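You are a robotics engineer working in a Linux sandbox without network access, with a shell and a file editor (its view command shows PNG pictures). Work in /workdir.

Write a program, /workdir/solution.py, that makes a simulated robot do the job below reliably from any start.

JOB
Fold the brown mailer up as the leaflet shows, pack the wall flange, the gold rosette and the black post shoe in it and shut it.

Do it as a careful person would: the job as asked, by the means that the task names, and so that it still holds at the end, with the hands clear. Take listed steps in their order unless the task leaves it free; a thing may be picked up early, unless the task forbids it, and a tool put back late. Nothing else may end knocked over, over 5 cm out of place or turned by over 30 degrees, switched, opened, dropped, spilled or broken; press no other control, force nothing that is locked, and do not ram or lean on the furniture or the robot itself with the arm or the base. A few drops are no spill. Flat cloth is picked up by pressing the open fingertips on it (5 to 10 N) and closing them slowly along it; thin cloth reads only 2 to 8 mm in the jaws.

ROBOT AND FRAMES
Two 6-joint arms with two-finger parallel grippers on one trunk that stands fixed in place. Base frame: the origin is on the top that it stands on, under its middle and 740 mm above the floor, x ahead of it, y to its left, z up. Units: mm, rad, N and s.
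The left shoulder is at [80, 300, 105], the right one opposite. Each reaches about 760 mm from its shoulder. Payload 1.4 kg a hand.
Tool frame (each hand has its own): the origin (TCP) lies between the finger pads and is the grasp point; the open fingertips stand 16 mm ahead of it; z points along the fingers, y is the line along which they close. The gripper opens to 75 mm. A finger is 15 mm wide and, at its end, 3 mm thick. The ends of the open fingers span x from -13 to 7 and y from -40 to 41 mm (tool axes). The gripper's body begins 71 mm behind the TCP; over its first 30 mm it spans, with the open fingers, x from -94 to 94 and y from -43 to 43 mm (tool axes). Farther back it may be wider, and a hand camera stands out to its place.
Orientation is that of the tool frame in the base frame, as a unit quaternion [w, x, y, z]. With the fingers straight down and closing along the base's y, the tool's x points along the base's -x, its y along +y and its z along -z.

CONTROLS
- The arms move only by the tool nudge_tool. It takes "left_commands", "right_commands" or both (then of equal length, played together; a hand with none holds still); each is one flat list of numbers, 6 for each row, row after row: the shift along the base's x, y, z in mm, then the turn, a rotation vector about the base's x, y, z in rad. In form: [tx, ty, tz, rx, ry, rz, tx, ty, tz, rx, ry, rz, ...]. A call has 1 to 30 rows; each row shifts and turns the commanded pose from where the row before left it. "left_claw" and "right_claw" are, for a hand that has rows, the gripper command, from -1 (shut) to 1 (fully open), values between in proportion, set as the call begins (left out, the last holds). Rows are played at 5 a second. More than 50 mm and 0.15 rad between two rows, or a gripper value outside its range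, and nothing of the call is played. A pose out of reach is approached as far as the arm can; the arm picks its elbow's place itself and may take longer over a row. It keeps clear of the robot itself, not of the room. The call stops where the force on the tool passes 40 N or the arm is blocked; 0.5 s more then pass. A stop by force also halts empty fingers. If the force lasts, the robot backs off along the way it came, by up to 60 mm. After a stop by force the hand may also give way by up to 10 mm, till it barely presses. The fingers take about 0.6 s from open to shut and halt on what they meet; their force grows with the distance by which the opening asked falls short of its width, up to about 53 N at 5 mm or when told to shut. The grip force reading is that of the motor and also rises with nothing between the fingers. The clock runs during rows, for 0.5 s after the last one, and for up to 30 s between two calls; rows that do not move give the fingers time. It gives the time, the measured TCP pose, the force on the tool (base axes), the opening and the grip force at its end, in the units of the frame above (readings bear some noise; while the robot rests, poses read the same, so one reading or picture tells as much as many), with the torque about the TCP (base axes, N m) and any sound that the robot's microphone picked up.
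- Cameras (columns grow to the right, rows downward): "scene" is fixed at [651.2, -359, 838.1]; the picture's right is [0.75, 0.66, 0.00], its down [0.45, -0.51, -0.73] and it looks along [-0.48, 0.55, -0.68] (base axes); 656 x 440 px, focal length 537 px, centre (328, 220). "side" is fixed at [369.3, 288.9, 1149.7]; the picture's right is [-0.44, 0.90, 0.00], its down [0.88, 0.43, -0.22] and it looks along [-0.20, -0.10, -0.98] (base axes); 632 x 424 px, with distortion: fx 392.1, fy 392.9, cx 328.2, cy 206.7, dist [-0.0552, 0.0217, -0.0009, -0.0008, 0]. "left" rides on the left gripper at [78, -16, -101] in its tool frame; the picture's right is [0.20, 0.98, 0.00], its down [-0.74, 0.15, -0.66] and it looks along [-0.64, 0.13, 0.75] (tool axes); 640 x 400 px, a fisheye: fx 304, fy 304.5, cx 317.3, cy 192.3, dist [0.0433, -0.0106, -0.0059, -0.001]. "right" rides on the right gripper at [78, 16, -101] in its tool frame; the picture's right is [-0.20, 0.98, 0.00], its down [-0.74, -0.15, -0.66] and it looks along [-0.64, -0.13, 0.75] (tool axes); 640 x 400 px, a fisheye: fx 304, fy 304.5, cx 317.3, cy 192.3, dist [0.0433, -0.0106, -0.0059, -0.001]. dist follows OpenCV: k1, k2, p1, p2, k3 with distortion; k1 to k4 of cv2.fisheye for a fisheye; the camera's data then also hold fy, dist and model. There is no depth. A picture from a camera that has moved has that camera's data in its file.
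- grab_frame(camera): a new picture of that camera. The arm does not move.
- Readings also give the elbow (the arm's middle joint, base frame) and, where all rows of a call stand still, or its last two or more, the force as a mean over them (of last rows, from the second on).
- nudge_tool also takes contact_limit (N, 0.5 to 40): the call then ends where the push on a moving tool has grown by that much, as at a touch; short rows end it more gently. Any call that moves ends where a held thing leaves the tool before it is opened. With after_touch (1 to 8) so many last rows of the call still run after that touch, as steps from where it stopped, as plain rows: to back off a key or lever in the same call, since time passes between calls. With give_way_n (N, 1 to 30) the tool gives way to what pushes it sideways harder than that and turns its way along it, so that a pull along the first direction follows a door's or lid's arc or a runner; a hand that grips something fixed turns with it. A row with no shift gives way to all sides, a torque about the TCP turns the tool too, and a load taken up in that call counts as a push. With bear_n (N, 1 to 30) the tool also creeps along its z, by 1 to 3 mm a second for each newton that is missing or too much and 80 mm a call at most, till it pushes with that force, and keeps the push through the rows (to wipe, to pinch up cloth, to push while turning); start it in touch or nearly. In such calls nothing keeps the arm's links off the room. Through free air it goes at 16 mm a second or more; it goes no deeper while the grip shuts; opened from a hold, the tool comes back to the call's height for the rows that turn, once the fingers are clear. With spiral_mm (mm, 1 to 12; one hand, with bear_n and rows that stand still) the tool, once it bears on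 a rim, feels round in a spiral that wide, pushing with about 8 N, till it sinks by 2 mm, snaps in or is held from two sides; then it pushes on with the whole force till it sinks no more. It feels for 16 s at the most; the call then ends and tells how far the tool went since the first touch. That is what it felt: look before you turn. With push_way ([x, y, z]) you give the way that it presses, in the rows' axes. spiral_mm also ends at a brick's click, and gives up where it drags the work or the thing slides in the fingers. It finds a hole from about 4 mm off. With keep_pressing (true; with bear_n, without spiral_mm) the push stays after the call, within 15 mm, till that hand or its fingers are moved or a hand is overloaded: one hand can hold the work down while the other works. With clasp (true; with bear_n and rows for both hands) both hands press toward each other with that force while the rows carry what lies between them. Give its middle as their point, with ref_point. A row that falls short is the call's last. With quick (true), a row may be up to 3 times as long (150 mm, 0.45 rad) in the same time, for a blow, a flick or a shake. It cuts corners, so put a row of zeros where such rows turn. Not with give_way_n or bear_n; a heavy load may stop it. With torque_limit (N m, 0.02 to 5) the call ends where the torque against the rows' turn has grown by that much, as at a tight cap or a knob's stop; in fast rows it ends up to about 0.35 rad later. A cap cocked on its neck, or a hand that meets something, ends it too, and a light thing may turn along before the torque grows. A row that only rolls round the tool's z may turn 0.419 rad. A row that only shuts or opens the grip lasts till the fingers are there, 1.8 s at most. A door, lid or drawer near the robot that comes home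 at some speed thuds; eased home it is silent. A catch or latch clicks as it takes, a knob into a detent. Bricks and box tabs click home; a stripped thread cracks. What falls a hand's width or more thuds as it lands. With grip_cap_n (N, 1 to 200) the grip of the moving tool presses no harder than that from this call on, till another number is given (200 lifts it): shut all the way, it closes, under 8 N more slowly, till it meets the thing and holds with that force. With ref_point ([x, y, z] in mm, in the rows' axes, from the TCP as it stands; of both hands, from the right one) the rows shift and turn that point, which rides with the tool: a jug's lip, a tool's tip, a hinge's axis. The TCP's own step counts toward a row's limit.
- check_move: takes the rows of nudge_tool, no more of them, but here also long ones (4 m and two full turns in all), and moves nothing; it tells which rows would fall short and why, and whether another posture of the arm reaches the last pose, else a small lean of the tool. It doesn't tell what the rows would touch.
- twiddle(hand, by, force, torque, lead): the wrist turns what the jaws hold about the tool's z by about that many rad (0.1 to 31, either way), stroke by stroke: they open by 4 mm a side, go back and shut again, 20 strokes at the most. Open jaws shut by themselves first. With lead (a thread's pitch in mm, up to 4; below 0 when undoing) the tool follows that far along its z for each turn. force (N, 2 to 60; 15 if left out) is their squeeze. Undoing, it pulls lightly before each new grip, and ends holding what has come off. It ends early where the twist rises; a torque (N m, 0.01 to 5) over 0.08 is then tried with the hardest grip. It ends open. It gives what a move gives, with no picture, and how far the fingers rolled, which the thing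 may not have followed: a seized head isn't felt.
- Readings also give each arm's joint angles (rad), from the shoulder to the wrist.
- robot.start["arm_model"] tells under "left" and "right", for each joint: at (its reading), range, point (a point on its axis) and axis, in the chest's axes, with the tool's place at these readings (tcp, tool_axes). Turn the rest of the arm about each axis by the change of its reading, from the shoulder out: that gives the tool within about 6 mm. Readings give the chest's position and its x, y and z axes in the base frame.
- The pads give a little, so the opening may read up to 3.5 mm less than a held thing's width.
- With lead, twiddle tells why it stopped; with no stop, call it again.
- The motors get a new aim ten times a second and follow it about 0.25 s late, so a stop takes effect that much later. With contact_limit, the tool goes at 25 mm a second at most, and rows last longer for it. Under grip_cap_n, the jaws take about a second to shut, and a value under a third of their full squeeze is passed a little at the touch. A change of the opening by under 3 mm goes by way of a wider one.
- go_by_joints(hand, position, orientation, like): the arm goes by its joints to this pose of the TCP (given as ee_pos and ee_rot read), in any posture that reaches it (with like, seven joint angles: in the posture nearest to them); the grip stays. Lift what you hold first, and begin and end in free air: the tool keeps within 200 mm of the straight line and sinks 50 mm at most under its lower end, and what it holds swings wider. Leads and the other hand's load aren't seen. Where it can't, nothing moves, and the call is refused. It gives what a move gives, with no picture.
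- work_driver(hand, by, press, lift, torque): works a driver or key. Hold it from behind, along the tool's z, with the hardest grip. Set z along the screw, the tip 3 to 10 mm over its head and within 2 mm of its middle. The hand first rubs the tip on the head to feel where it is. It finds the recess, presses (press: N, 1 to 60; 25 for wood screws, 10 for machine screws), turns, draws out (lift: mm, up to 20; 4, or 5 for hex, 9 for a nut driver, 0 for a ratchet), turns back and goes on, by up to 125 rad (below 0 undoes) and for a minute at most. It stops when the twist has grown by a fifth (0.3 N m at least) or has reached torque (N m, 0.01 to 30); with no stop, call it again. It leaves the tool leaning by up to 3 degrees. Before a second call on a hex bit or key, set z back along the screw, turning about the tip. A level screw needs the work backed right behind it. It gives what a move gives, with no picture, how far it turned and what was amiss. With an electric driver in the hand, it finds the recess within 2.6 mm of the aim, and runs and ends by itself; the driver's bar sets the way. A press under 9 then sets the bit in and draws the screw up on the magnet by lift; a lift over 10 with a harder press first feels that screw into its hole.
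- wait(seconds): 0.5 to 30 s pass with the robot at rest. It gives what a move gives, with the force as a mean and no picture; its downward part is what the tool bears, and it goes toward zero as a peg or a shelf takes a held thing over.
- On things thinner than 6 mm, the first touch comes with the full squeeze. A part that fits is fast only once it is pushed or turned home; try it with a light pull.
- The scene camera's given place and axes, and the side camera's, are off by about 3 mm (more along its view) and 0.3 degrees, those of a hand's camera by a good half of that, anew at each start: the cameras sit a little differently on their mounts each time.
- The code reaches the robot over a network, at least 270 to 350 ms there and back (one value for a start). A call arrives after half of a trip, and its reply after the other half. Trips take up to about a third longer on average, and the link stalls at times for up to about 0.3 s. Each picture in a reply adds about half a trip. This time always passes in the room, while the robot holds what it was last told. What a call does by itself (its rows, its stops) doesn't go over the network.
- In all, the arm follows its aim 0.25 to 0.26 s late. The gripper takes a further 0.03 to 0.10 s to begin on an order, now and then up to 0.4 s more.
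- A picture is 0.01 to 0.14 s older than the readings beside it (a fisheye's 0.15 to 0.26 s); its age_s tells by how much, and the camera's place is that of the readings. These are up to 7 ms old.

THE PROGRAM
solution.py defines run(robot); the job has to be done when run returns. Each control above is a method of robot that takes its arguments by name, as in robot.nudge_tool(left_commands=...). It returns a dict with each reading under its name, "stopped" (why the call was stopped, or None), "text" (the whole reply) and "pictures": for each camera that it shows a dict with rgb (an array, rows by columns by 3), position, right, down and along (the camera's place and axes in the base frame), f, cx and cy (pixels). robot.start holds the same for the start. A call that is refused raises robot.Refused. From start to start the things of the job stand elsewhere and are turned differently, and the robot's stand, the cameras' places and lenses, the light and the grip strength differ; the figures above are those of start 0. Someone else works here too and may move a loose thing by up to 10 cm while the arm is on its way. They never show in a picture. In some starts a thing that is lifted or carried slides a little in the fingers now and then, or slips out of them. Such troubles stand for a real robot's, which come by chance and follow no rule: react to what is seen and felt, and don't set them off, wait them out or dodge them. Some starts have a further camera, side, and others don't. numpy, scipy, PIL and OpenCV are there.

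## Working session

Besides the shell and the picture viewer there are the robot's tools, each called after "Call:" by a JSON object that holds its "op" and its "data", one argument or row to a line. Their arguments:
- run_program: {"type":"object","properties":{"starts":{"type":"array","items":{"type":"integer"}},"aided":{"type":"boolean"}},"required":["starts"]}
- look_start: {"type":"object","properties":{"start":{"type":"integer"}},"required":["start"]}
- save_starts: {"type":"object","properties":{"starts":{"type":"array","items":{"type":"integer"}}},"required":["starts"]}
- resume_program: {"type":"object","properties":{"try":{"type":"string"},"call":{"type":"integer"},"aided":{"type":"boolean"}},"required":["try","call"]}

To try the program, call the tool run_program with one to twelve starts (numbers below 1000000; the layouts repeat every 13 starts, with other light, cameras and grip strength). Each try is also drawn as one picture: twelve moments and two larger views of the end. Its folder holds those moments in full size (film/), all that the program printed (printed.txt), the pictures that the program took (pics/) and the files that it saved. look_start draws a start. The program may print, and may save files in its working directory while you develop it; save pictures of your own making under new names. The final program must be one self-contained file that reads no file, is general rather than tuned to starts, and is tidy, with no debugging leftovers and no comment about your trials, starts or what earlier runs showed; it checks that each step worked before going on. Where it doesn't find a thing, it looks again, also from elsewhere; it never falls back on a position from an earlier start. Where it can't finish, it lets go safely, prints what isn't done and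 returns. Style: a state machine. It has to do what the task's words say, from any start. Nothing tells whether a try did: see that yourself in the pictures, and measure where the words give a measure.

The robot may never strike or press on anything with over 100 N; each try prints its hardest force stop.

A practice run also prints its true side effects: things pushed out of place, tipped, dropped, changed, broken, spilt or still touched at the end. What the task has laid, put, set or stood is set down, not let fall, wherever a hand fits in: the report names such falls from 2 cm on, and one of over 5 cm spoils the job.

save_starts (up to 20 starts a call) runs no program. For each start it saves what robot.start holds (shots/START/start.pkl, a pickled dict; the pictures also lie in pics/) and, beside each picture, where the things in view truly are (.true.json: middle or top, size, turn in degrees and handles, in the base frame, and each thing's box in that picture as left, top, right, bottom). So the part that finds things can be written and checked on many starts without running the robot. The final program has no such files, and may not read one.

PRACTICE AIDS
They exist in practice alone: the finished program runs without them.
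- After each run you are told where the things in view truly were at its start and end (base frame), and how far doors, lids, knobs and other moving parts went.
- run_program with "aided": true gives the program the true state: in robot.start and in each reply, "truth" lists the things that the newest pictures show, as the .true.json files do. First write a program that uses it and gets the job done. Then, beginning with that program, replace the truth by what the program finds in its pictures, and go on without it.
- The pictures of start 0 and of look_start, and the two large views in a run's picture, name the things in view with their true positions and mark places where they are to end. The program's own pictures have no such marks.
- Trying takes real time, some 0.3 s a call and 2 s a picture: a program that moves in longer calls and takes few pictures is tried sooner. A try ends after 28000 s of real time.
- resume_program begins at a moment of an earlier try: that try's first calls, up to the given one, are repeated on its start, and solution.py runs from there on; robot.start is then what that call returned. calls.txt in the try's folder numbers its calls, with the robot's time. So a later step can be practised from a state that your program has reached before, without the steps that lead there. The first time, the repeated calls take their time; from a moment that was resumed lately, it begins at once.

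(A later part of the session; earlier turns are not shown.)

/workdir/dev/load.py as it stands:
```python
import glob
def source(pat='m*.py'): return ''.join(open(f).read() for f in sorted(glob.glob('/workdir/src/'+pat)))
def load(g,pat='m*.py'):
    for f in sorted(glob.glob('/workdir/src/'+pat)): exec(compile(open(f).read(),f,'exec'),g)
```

```bash
cd /workdir; ls; wc -l src/*.py dev/h.py; cat src/m0_head.py src/m1_arm.py
```

```text
crop.py
dev
last.sh
lay.py
lg.sh
mont.py
pics
runs
shots
solution.py
src
start0
v
  117 src/m0_head.py
  169 src/m1_arm.py
  102 src/m2_mailer.py
  251 src/m4_plan.py
  136 src/m5_body.py
  560 src/m6_ops.py
  131 dev/h.py
 1466 total
"""Fold a roll-end mailer, pack three fittings in it and shut it.

Lengths are in mm, angles in degrees (joint angles in rad). A pose is a 4 x 4 matrix. A hand's pose
is that of the point midway between its fingertips, with the tool's axes.
"""
import itertools
import re
from dataclasses import dataclass, field, replace

import cv2
import numpy as np
from scipy.ndimage import map_coordinates
from scipy.optimize import least_squares
from scipy.spatial.transform import Rotation

LEFT, RIGHT = "left", "right"
HANDS = (LEFT, RIGHT)
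SIGN = {LEFT: 1.0, RIGHT: -1.0}
OTHER = {LEFT: RIGHT, RIGHT: LEFT}
EX, EY, EZ = np.eye(3)


class Setback(Exception):
    """A step did not go as planned; it may be tried again after a new look."""


class GiveUp(Exception):
    """The job cannot be finished."""


# ------------------------------------------------------------------------------------ geometry

def sin(angle):
    return np.sin(np.radians(angle))


def cos(angle):
    return np.cos(np.radians(angle))


def wrap(angle):
    return (angle + 180) % 360 - 180


def vec(*values):
    return np.array(values, float)


def norm(v):
    return np.linalg.norm(v, axis=-1)


def rotation(axis, radians):
    """Rotation matrices about one unit axis, for any array of angles."""
    k = np.cross(np.eye(3), axis)
    a = np.asarray(radians, float)[..., None, None]
    return np.eye(3) + np.sin(a) * k + (1 - np.cos(a)) * (k @ k)


def rotvec(matrix):
    return Rotation.from_matrix(matrix).as_rotvec()


def frame(axes, origin):
    axes, origin = np.asarray(axes, float), np.asarray(origin, float)
    out = np.zeros(np.broadcast_shapes(axes.shape[:-2], origin.shape[:-1]) + (4, 4))
    out[..., :3, :3], out[..., :3, 3], out[..., 3, 3] = axes, origin, 1
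    return out


def shift(offset):
    return frame(np.eye(3), offset)


def turn(axis, angle, about=(0, 0, 0)):
    """A turn about the line along axis through the point about."""
    r = rotation(axis, np.radians(angle))
    return frame(r, about - r @ np.asarray(about, float))


def inverse(pose):
    r = np.swapaxes(pose[..., :3, :3], -1, -2)
    return frame(r, -(r @ pose[..., :3, 3:])[..., 0])


def carry(pose, points):
    """Points (n x 3) given in a pose's axes, in the axes that the pose is given in."""
    return points @ np.swapaxes(pose[..., :3, :3], -1, -2) + pose[..., None, :3, 3]


def on_table(place):
    """The pose of a place (x, y, yaw) on the table."""
    place = np.asarray(place, float)
    return frame(rotation(EZ, np.radians(place[..., 2])), place * (1, 1, 0))


def blend(a, b, steps):
    """Poses on the straight way from a (left out) to b."""
    t = np.arange(1, steps + 1)[:, None] / steps
    spin = Rotation.from_rotvec(t * rotvec(b[:3, :3] @ a[:3, :3].T)).as_matrix()
    return list(frame(spin @ a[:3, :3], a[:3, 3] + t * (b[:3, 3] - a[:3, 3])))


def hand_at(point, up, camera, tilt=0):
    """The hand with its fingertips at point and its wrist along up, then tilted towards its camera."""
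    return frame(np.stack([camera, np.cross(camera, up), -up], 1), point) @ turn(EY, -tilt)


def cylinder_gap(points, centre, radius, top):
    out = np.hypot(points[..., 0] - centre[0], points[..., 1] - centre[1]) - radius
    over = points[..., 2] - top
    return np.hypot(np.maximum(out, 0), np.maximum(over, 0)) + np.minimum(np.maximum(out, over), 0)


def block_gap(points, pose, half):
    d = np.abs((points - pose[:3, 3]) @ pose[:3, :3]) - half
    return norm(np.maximum(d, 0)) + np.minimum(d.max(-1), 0)


# ---------------------------------------------------------------------------------------- arms

JOINT_LOW = vec(-2.58309, -1.53589, 0.03491, -1.53589, 0.03491, -2.05949)
JOINT_HIGH = vec(3.01942, 2.05949, 3.05433, 1.53589, 3.10669, 2.05949)
STIFFNESS = vec(80, 80, 80, 10, 10, 10) * 1000          # N mm / rad
SAG = np.radians([0, 0.065, 0.065, 0.45, 0.45, 0])      # give beyond the encoders, per N m of weight
UPPER_ARM, FOREARM, WRIST = 264.0, vec(245, 0, 60), 74.0
TCP_TO_TIPS = shift((-3, 0, 16))
WRIST_TO_TIPS = vec(41, 0, 182.3)
TOOL_AXES = np.array([[0, 0, 1.0], [0, 1, 0], [-1, 0, 0]])

# Spheres (x, distance from the pad, height over the tips, radius) that fill a finger and the rest of the hand.
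FINGER = np.array([(3, 4, 14, 4), (-6, 4, 14, 4), (4, 6, 26, 6.5), (-8, 6, 26, 6.5), (-20, 5, 26, 5),
                   (2, 9, 38, 9), (-15, 9, 38, 9), (-34, 7, 38, 7), (-1, 12, 52, 12), (-24, 12, 52, 12),
                   (-45, 11, 52, 11), (-62, 9, 54, 9), (-4, 15, 66, 15), (-30, 15, 66, 15), (-55, 14, 66, 14),
                   (-82, 12, 68, 12)], float)
PALM = np.array([(x, y, 86, 13) for x in (0, -27, -54, -81) for y in (-32, -11, 11, 32)]
                + [(-41, 0, d, 30) for d in (115, 145)]
                + [(-78, 0, 106, 14), (15, -4, 131, 9), (35, -7, 131, 9), (55, -11, 130, 9), (91, -16, 122, 22)], float)
# The corners of the larger shape that the controller keeps clear of the robot itself.
GUARDED = np.array([(13, 42, -6), (3, -48, -8), (-117, 42, -106), (0, 75, -86), (-69, 72, -77), (-128, -30, -94),
                    (10, -68, -83), (-71, -83, -93), (103, -19, -146), (78, -26, -91), (-82, -16, -136),
                    (35, -16, -164), (-41, 0, -46)], float)
GUARD_RADII = np.array([16] * len(GUARDED) + [40] + [48] * 9, np.float32)      # then the wrist and the links


@dataclass
class Links:
    """Points on the joints' axes, from the shoulder out, the axes themselves and the hand's pose."""
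    points: list
    axes: list
    pose: np.ndarray


def forward(hand, q):
    s = SIGN[hand]
    q = np.asarray(q, float)
    base = vec(60, 300 * s, 105) + 0 * q[..., :3]
    r1 = rotation(EZ, -s * q[..., 0])
    r2 = r1 @ rotation(EY, q[..., 1])
    r3 = r2 @ rotation(EY, q[..., 2] - np.pi / 2)
    r4 = r3 @ rotation(EY, q[..., 3])
    r5 = r4 @ rotation(EZ, s * (q[..., 4] - np.pi / 2))
    tool = r5 @ rotation(EX, -s * q[..., 5]) @ TOOL_AXES
    shoulder = base + 20 * r1[..., 0]
    elbow = shoulder + UPPER_ARM * r2[..., 2]
    knuckle = elbow + r3 @ FOREARM
    wrist = knuckle + WRIST * r4[..., 0]
    across = r1[..., 1]
    return Links([base, shoulder, elbow, knuckle, wrist, wrist],
                 [-s * r1[..., 2], across, across, across, s * r4[..., 2], -s * r5[..., 0]],
                 frame(tool, wrist + tool @ WRIST_TO_TIPS))


def backward(hand, pose):
    """Joint angles for a pose, and by how many degrees the arm falls short of being stretched or folded."""
    s = SIGN[hand]
    tool = pose[..., :3, :3]
    d = pose[..., :3, 3] - tool @ WRIST_TO_TIPS - vec(60, 300 * s, 105)
    heading = np.arctan2(d[..., 1], d[..., 0])
    local = rotation(EZ, -heading) @ tool
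    swing = np.arcsin(np.clip(local[..., 1, 2], -1, 1))
    pitch = (np.arctan2(-local[..., 2, 2], local[..., 0, 2]) + np.pi / 2) % (2 * np.pi) - np.pi / 2
    out = np.hypot(d[..., 0], d[..., 1]) - 20 - WRIST * np.cos(pitch)
    rise = d[..., 2] + WRIST * np.sin(pitch)
    fore = norm(FOREARM)
    c = (out ** 2 + rise ** 2 - UPPER_ARM ** 2 - fore ** 2) / (2 * UPPER_ARM * fore)
    bend = np.arccos(np.clip(c, -1, 1))
    q2 = np.arctan2(out, rise) - np.arctan2(fore * np.sin(bend), UPPER_ARM + fore * np.cos(bend))
    q3 = bend + np.arctan2(FOREARM[2], FOREARM[0])
    roll = rotation(EZ, -swing) @ rotation(EY, -pitch) @ local @ TOOL_AXES.T
    q = np.stack([-s * heading, q2, q3, pitch - q2 - q3 + np.pi / 2, np.pi / 2 + s * swing,
                  -s * np.arctan2(roll[..., 2, 1], roll[..., 1, 1])], -1)
    return q, 100 * (0.93 - np.abs(c))


def joint_margin(q):
    return np.degrees(np.minimum(q - JOINT_LOW, JOINT_HIGH - q).min(-1))


def joint_torques(links, force, point):
    return np.stack([(np.cross(point - p, force) * a).sum(-1) for p, a in zip(links.points, links.axes)], -1)


def sag(hand, q):
    links = forward(hand, q)
    _, shoulder, elbow, knuckle, wrist, _ = links.points
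    centre = links.pose[..., :3, 3] - 106 * links.pose[..., :3, 2]
    masses = ((1.2, (shoulder + elbow) / 2), (1.0, (elbow + knuckle) / 2), (0.45, (knuckle + wrist) / 2),
              (0.4, wrist), (0.7, centre))
    return SAG * sum(joint_torques(links, -9.81e-3 * mass * EZ, point) * (np.arange(6) <= i + 1)
                     for i, (mass, point) in enumerate(masses))


def hand_spheres(hand, opening):
    """Centres, in the hand's axes, and radii."""
    fingers = [FINGER[:, :3] * (1, s, -1) + (0, s * opening / 2, 0) for s in (1, -1)]
    return (np.vstack(fingers + [PALM[:, :3] * (1, SIGN[hand], -1)]),
            np.concatenate([FINGER[:, 3], FINGER[:, 3], PALM[:, 3]]))


def along(a, b, fractions):
    return a[..., None, :] + (b - a)[..., None, :] * np.asarray(fractions, float)[:, None]


def arm_spheres(hand, links, opening, loaded):
    _, shoulder, elbow, knuckle, wrist, _ = links.points
    centres, radii = hand_spheres(hand, opening)
    if loaded:
        centres, radii = np.vstack([centres, -5 * EZ]), np.append(radii, opening / 2)
    parts = [carry(links.pose, centres), along(wrist, knuckle, (0, 0.5, 1)),
             along(knuckle, elbow, np.arange(1, 7) / 6), along(elbow, shoulder, np.arange(1, 7) / 6)]
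    return np.concatenate(parts, -2), np.concatenate([radii, [38] * 3, [33] * 6, [42] * 6])


def guarded_points(hand, links):
    _, shoulder, elbow, knuckle, wrist, _ = links.points
    return np.concatenate([carry(links.pose, GUARDED * (1, SIGN[hand], 1)), wrist[..., None, :],
                           along(knuckle, elbow, np.arange(5) / 5), along(elbow, shoulder, np.arange(4) / 4)], -2)


def body_gap(hand, links):
    """How far the arm is from where the controller stops it short of the robot's own body."""
    points = guarded_points(hand, links)
    own = points[..., :len(GUARDED) + 1, :]
    shoulder, upper = links.points[1][..., None, :], (links.points[2] - links.points[1])[..., None, :]
    t = np.clip(((own - shoulder) * upper).sum(-1, keepdims=True) / UPPER_ARM ** 2, 0, 1)
    return np.minimum.reduce([(cylinder_gap(points, (0, 0), 8, 1e4) - GUARD_RADII).min(-1),
                              cylinder_gap(points, (0, 0), 50, 85).min(-1),
                              cylinder_gap(own, (30, 300), 92, 137).min(-1),
                              cylinder_gap(own, (30, -300), 92, 137).min(-1),
                              norm(own - shoulder - t * upper).min(-1) - 47])


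def arms_gap(a, b):
    """The same between the guarded points of two arms."""
    square = (a * a).sum(-1)[..., :, None] + (b * b).sum(-1)[..., None, :] - 2 * a @ np.swapaxes(b, -1, -2)
    return (np.sqrt(np.maximum(square, 0)) - GUARD_RADII - GUARD_RADII[:, None]).min((-1, -2))


class Arm:
    """One arm, with the offsets between what its motors read and where it truly is."""

    def __init__(self, hand):
        self.hand = hand
        self.offsets = np.zeros(9)      # six joints, then the mount
        self.aim = None                 # the joint angles last commanded
        self.q = None                   # the joint angles last read
        self.opening = 75.0
        self.loaded = False             # whether it carries a part
        self.force = np.zeros(3)

    def links(self, q=None, offsets=None):
        q = self.q if q is None else q
        offsets = self.offsets if offsets is None else offsets
        links = forward(self.hand, q + offsets[:6] + sag(self.hand, q))
        return Links([p + offsets[6:] for p in links.points], links.axes, shift(offsets[6:]) @ links.pose)

    @property
    def pose(self):
        return self.links().pose

    def solve(self, pose):
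        """Motor angles that truly bring the hand to pose, and their margin in degrees."""
        q, slack = backward(self.hand, shift(-self.offsets[6:]) @ pose)
        q = q - self.offsets[:6] - sag(self.hand, q)
        return q, np.minimum(slack, joint_margin(q))
```

```bash
cd /workdir; cat src/m2_mailer.py src/m4_plan.py
```

```text
# -------------------------------------------------------------------------------------- mailer
# The mailer's own axes: the origin is under the middle of its base, y points to the lid, z up.

CARD = 3.0


@dataclass
class Panel:
    """A convex piece of the blank, hinged to its parent; out points from the hinge across the piece."""
    parent: str
    hinge: np.ndarray
    out: np.ndarray
    outline: np.ndarray

    def __post_init__(self):
        self.hinge, self.out = vec(*self.hinge, CARD / 2), vec(*self.out, 0)
        self.axis = np.cross(self.out, EZ)
        ring = np.array(self.outline, float)
        edges = np.roll(ring, -1, 0) - ring
        if (ring[:, 0] * edges[:, 1] - ring[:, 1] * edges[:, 0]).sum() < 0:
            ring = ring[::-1]
            edges = np.roll(ring, -1, 0) - ring
        self.outline = ring
        self.normals = edges[:, ::-1] * (1, -1) / norm(edges)[:, None]
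        self.reach = (self.normals * ring).sum(1)

    def beyond(self, points):
        """How far points of the flat blank lie outside the outline."""
        return (points[..., :2] @ self.normals.T - self.reach).max(-1)


def cut_blank():
    def strip(half, near, far):
        return [(-half, near), (half, near), (half, far), (-half, far)]

    tuck = [(82.5, 237.3), (82.5, 281), (79.8, 291), (72.5, 298.3), (62.5, 301)]
    panels = {"base": Panel("", (0, 0), (0, 1), strip(98.2, -56.5, 56.5)),
              "front": Panel("base", (0, -56.5), (0, -1), strip(95, -56.5, -127)),
              "back": Panel("base", (0, 56.5), (0, 1), strip(95, 56.5, 127.5)),
              "lid": Panel("back", (0, 127.5), (0, 1), strip(87, 127.5, 237.3)),
              "tuck": Panel("lid", (0, 237.3), (0, 1), tuck + [(-x, y) for x, y in tuck[::-1]])}
    ear = np.array([(95, 59.5), (143, 59.5), (147, 63), (147, 108.5), (123, 123.5), (95, 125.5)])
    wing = np.array([(87, 130.5), (97, 132), (108, 136.5), (120, 144), (127, 150), (140, 165), (149, 177.5),
                     (149, 208), (87, 229.5)])
    for s in (1, -1):
        def side(parent, near, far, half_near, half_far):
            return Panel(parent, (s * near, 0), (s, 0), [(s * near, -half_near), (s * far, -half_far),
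                                                         (s * far, half_far), (s * near, half_near)])

        panels["front ear", s] = Panel("front", (s * 95, -86), (s, 0), ear * (s, -1))
        panels["back ear", s] = Panel("back", (s * 95, 86), (s, 0), ear * (s, 1))
        panels["wing", s] = Panel("lid", (s * 87, 193), (s, 0), wing * (s, 1))
        panels["outer", s] = side("base", 98.2, 169.2, 57.5, 57.5)
        panels["top", s] = side(("outer", s), 169.2, 176, 53, 53)
        panels["inner", s] = side(("top", s), 176, 245, 53, 48)
    return panels


PANELS = cut_blank()
HINGES = [name for name in PANELS if name != "base"]


def unfold(angles):
    """For each panel, the pose that takes it from the flat blank to where these hinge angles put it."""
    poses = {"base": np.eye(4)}
    for name in HINGES:
        panel = PANELS[name]
        poses[name] = poses[panel.parent] @ turn(panel.axis, angles[name], panel.hinge)
    return poses


def card_gap(angles, centres, radii, skip=()):
    """The least gap between spheres, given in the mailer's axes, and its panels."""
    gap = np.full(centres.shape[:-2], 1e3)
    for name, pose in unfold(angles).items():
        if name not in skip:
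            local = (centres - pose[:3, 3]) @ pose[:3, :3]
            apart = np.hypot(np.maximum(PANELS[name].beyond(local), 0), local[..., 2] - CARD / 2)
            gap = np.minimum(gap, (apart - radii).min(-1) - CARD / 2)
    return gap


def card_points(angles):
    """Points along all edges of the mailer, in its own axes."""
    points = []
    for name, pose in unfold(angles).items():
        ring = PANELS[name].outline
        for a, b in zip(ring, np.roll(ring, -1, 0)):
            n = int(norm(b - a) // 45) + 1
            points.append(carry(pose, along(vec(*a, CARD / 2), vec(*b, CARD / 2), np.arange(n) / n)))
    return np.vstack(points)


def set_after(held):
    """The angle to which a crease springs back after being held at an angle."""
    return 0.63 * (held - 8)


def held_for(rest):
    return rest / 0.63 + 8


# ------------------------------------------------------------------------------------ planning

AMPLE = 25.0        # a margin (mm) beyond which more is no better
BASE_X = (40.0, 292.0)          # the mailer's base is kept within this, well on the table


@dataclass
class World:
    """What is known of the things of the job."""
    place: np.ndarray = None                    # the mailer's x, y and yaw
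    angles: dict = field(default_factory=lambda: dict.fromkeys(HINGES, 0.0))
    board: np.ndarray = None                    # the board's pose, if it has been seen
    parts: dict = field(default_factory=dict)   # the middle of each part's underside, as last seen
    free_x: tuple = (-190.0, 436.0)             # no leaflet stands between these

    @property
    def pose(self):
        return on_table(self.place)

    def having(self, changes):
        return {**self.angles, **changes}

    def room_gap(self, points, board=True):
        """The gap between points and the things round the free middle of the table."""
        x, z = points[..., 0], points[..., 2]
        gap = 0.85 * (np.minimum(self.free_x[1] - x, x - self.free_x[0]) + 0.55 * z)
        if board and self.board is not None:
            gap = np.minimum(gap, block_gap(points, self.board, vec(55, 130, 33)))
        return gap

    def head_room(self, places, angles):
        """How far the raised parts of the mailer, folded like this, are from everything at each of these places."""
        points = card_points(angles)
        points = carry(on_table(places), points[points[:, 2] > min(12, points[:, 2].max() - 1)])
        gaps = [cylinder_gap(points, centre, radius, top) for centre, radius, top in
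                (((0, 0), 20, 1e4), ((0, 0), 48, 85), ((40, 300), 80, 250), ((40, -300), 80, 250))]
        return np.minimum.reduce(gaps + [self.room_gap(points) + 5]).min(-1)

    def standing_room(self, places):
        """How freely the mailer stands at each of these places."""
        support = np.vstack([PANELS["base"].outline, (0, 56 + 50 * (self.angles["back"] < 30))])
        base = carry(on_table(places), np.c_[support, np.zeros(5)])[..., 0]
        return np.minimum.reduce([self.head_room(places, self.angles),
                                  self.room_gap(carry(on_table(places), card_points(self.angles))).min(-1) + 5,
                                  np.minimum(BASE_X[1] - base, base - BASE_X[0]).min(-1) + AMPLE])


@dataclass
class Stroke:
    """One hand's way of doing its share of a step: the key poses, in the mailer's axes."""
    hand: str
    poses: np.ndarray
    merit: float            # the margin to the card and the table, less what speaks against this way
    how: dict


def stroke(hand, keys, touched=(), penalty=0.0, **how):
    """keys: the hand's pose, its opening and the hinge angles at some moments of the stroke."""
    gap = AMPLE
    for pose, opening, angles in keys:
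        centres, radii = hand_spheres(hand, opening)
        centres, n = carry(pose, centres), 2 * len(FINGER)
        gap = min(gap, 12 + 2 * card_gap(angles, centres[:n], radii[:n], touched),
                  8 + card_gap(angles, centres[n:], radii[n:]), 12 + 2 * (centres[:, 2] - radii).min())
    return Stroke(hand, np.array([key[0] for key in keys]), gap - penalty, how)


@dataclass
class Step:
    """Something to be done to the mailer: run(job, *strokes) does it, with one stroke out of each role."""
    name: str
    run: callable
    roles: list
    sweep: list             # hinge angles that the mailer goes through
    worth: float = 0.0
    outcome: dict = None    # the hinge angles with which the mailer must then get on to the station
    station: tuple = None


class Planner:
    def __init__(self, arms, world):
        self.arms, self.world = arms, world
        self.shunned = []       # hands and last poses of strokes that have failed

    def margins(self, way, places):
        """The arm's least margin over a stroke at each place, and its guarded points where that is above zero."""
        margin = np.full(len(places), -99.0)
        poses = on_table(places)[:, None] @ way.poses
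        q, slack = backward(way.hand, poses)
        near = np.flatnonzero(np.minimum(slack, joint_margin(q)).min(-1) > -4)
        q, slack = self.arms[way.hand].solve(poses[near])
        links = forward(way.hand, q)
        if "press" in way.how:
            q = q + joint_torques(links, -np.outer(way.how["press"], EZ), links.pose[..., :3, 3]) / STIFFNESS
            links, slack = forward(way.hand, q), np.minimum(slack, joint_margin(q))
        points = guarded_points(way.hand, links)
        margin[near] = np.minimum.reduce([3 * slack, body_gap(way.hand, links),
                                          self.world.room_gap(points, "part" not in way.how).min(-1) + 10]).min(-1)
        for hand, pose in self.shunned:
            if hand == way.hand:
                alike = norm((poses[:, -1] - pose)[:, :3].reshape(-1, 12) * np.tile((150, 150, 150, 1), 3)) < 35
                margin[alike] = np.minimum(margin[alike], AMPLE) - 8
        return margin, dict(zip(near, points.astype(np.float32)))

    def rate(self, roles, places):
        """For each place of the mailer, the best score and the strokes that reach it: a worker's, then a holder's."""
        scores, points, ways = [], [], []
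        for role in roles:
            ways.append([way for way in role if way.merit > 0])
            rated = [self.margins(way, places) for way in ways[-1]]
            points.append([p for _, p in rated])
            scores.append(np.array([np.minimum(np.minimum(m, AMPLE), way.merit) + 0.1 * way.merit + 0.02 * np.minimum(m, 60)
                                    for way, (m, _) in zip(ways[-1], rated)]).reshape(-1, len(places)))
        best, chosen = np.zeros(len(places)), [None] * len(places)
        if not all(ways):
            return best, chosen
        for i in np.flatnonzero(np.min([score.max(0) for score in scores], 0) > 0):
            ranks = [[k for k in np.argsort(-score[:, i]) if score[k, i] > 0] for score in scores]
            for k in ranks[0][:12]:
                own = scores[0][k, i]
                if own <= best[i]:
                    break
                if len(roles) == 1:
                    best[i], chosen[i] = own, [ways[0][k]]
                    continue
                helpers = [m for m in ranks[1] if ways[1][m].hand != ways[0][k].hand][:30]
                if helpers:
                    worker, holders = points[0][k][i], np.array([points[1][m][i][-1:] for m in helpers])
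                    uncrossed = SIGN[ways[0][k].hand] * (worker[..., 0, 1] - holders[..., 0, 1]) - 50
                    apart = np.minimum(arms_gap(worker, holders) + 12, uncrossed).min(-1)
                    team = np.minimum(np.minimum(own, scores[1][helpers, i]), apart) + 0.01 * np.minimum(apart, 80)
                    if team.max() > best[i]:
                        best[i], chosen[i] = team.max(), [ways[0][k], ways[1][helpers[team.argmax()]]]
        return best, chosen

    def choose(self, steps, slide=True):
        """The best of these steps at the best place: its value, the step, its strokes and the slides that lead there."""
        floor = Floor(self, sliding_holds(self.world) if slide else [])
        cells = np.argwhere((floor.effort < 1e5) & ((floor.room > 5) | (floor.effort == 0)))
        best, onward = (-np.inf, None, None, []), {}
        for step in steps:
            effort = floor.effort + 25 * (floor.effort > 0)
            if step.station is not None:
                key = tuple(step.outcome.values())
                if key not in onward:
                    later = replace(self.world, angles=step.outcome)
                    onward[key] = np.minimum(Floor(Planner(self.arms, later), sliding_holds(later), step.station).effort, 250)
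                effort = effort + onward[key]
            effort = effort[tuple(cells.T)]
            for batch in np.array_split(np.argsort(effort), len(cells) // 250 + 1):
                batch = batch[22 + step.worth - 0.08 * effort[batch] > best[0]]
                places = floor.grid[tuple(cells[batch].T)]
                room = np.min([self.world.head_room(places, angles) for angles in step.sweep], 0)
                batch, places, room = batch[room > 3], places[room > 3], room[room > 3]
                if len(batch):
                    scores, chosen = self.rate(step.roles, places)
                    scores = np.minimum(scores, room + 10)
                    values = np.where(scores > 5, np.minimum(scores, 20 + scores / 15) + step.worth - 0.08 * effort[batch], -np.inf)
                    if values.max() > best[0]:
                        best = (values.max(), step, chosen[values.argmax()], floor.legs(tuple(cells[batch[values.argmax()]])))
        return best

    def free_margin(self, hand, q, card=True):
        """The margin of the arm at these joint angles to everything that it should not touch."""
        arm, other = self.arms[hand], self.arms[OTHER[hand]]
        read = forward(hand, q)
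        centres, radii = arm_spheres(hand, arm.links(q), arm.opening, arm.loaded)
        gaps = [3 * joint_margin(q) + 5, body_gap(hand, read) + 5,
                arms_gap(guarded_points(hand, read), guarded_points(other.hand, forward(other.hand, other.q))) + 5,
                (self.world.room_gap(centres) - radii).min(-1), (centres[..., 2] - radii).min(-1) - 15]
        if card and self.world.place is not None:
            local = (centres - self.world.pose[:3, 3]) @ self.world.pose[:3, :3]
            gaps.append(card_gap(self.world.angles, local, radii) - 8)
        return np.minimum.reduce(gaps)

    def route(self, hand, goal):
        """Joint angles to pass through on a free way to goal."""
        start = self.arms[hand].q
        ends = np.minimum(self.free_margin(hand, np.array([start, goal])) - 2, AMPLE)

        def rating(stops):
            legs = np.concatenate([along(a, b, np.arange(1, 15) / 14) for a, b in zip(stops, stops[1:])], -2)
            travelled = np.cumsum(norm(np.diff(legs, axis=-2, prepend=start + 0 * legs[..., :1, :]) * vec(3, 3, 3, 2, 2, 1)), -1)
            wanted = np.minimum(np.minimum(ends[0] + 30 * travelled, ends[1] + 30 * (travelled[..., -1:] - travelled)), 18)
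            return np.minimum((self.free_margin(hand, legs) - wanted).min(-1), 0) - travelled[..., -1]

        rng = np.random.default_rng(0)
        best, stops = rating([start, goal]), []
        direct = norm((goal - start) * vec(3, 3, 3, 2, 2, 1))
        for spread in (0.15, 0.3, 0.5, 0.2, 0.1):
            if best > -1.3 * direct - 1.5:
                break
            centre = stops or [start + (goal - start) / 3, goal - (goal - start) / 3]
            vias = [c + rng.normal(0, spread, (120, 6)) for c in centre]
            ratings = rating([start + 0 * vias[0], *vias, goal + 0 * vias[0]])
            if ratings.max() > best:
                best, stops = ratings.max(), [via[ratings.argmax()] for via in vias]
        return stops + [goal]


class Floor:
    """The places to which the mailer can be slid by the given holds, and the effort of getting there from origin."""
    REGRIP = 14.0

    def __init__(self, planner, holds, origin=None):
        world = planner.world
        spans = ((100, 270, 18), (-330, 330, 33), (0, 0, 0))
        axes = [now + step * np.arange(min(np.ceil((low - now) / step), 0), max((high - now) // step, 0) + 1)
                for now, (low, high, step) in zip(world.place[:2], spans)] + [world.place[2] + 12.0 * np.arange(30)]
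        self.grid = np.stack(np.meshgrid(*axes, indexing="ij"), -1)
        self.holds = [hold for hold in holds if hold.merit > 0]
        places = self.grid.reshape(-1, 3)
        self.room = world.standing_room(places).reshape(self.grid.shape[:3])
        off = self.grid - (world.place if origin is None else origin)
        off = norm(off[..., :2]) + np.abs(wrap(off[..., 2])) + (0 if origin is None else 100 * (self.room < 5))
        self.start = np.unravel_index(off.argmin(), off.shape)
        free = np.flatnonzero(self.room > min(4, self.room[self.start] - 1))
        margin = np.full((len(self.holds), len(places)), -99.0)
        for row, hold in zip(margin, self.holds):
            row[free] = np.minimum(planner.margins(hold, places[free])[0], hold.merit + 8)
        margin = margin.reshape(-1, *self.room.shape)
        self.toll = np.where(margin > 3, 0.4 * np.maximum(20 - margin, 0) + 0.3 * np.maximum(15 - self.room, 0), 1e6)
        self.moves = [(m, norm(vec(*m) * (0.5, 0.9, 1))) for m in itertools.product((-1, 0, 1), repeat=3) if any(m)]
        self.cost = np.full(margin.shape, 1e6)
        self.effort = np.full(self.room.shape, 1e6)
        self.effort[self.start] = 0
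        for _ in range(120):
            cost = np.minimum(self.cost, self.effort + self.REGRIP + 3 * self.toll)
            padded = np.pad(np.pad(cost, ((0, 0), (1, 1), (1, 1), (0, 0)), constant_values=1e6), ((0, 0),) * 3 + ((1, 1),), "wrap")
            for (i, j, k), length in self.moves:
                beside = padded[:, 1 + i:, 1 + j:, 1 + k:][:, :cost.shape[1], :cost.shape[2], :cost.shape[3]]
                cost = np.minimum(cost, beside + length + self.toll)
            if not self.holds or (cost >= self.cost).all():
                break
            self.cost, self.effort = cost, np.minimum(self.effort, cost.min(0))

    def legs(self, goal):
        """The holds, each with its list of places, that take the mailer to the grid's cell goal."""
        legs, cell = [], goal
        while cell != self.start:
            h = self.cost[(slice(None), *cell)].argmin()
            cost, path = self.cost[h], [cell]
            while cost[cell] < self.effort[cell] + self.REGRIP + 3 * self.toll[h][cell] - 1e-6:
                cells = [((cell[0] + i, cell[1] + j, (cell[2] + k) % cost.shape[2]), length) for (i, j, k), length in self.moves
                         if 0 <= cell[0] + i < cost.shape[0] and 0 <= cell[1] + j < cost.shape[1]]
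                cell = min(cells, key=lambda c: cost[c[0]] + c[1])[0]
                path.insert(0, cell)
            legs.insert(0, (self.holds[h], np.array([self.grid[c] for c in path])))
        return legs
```

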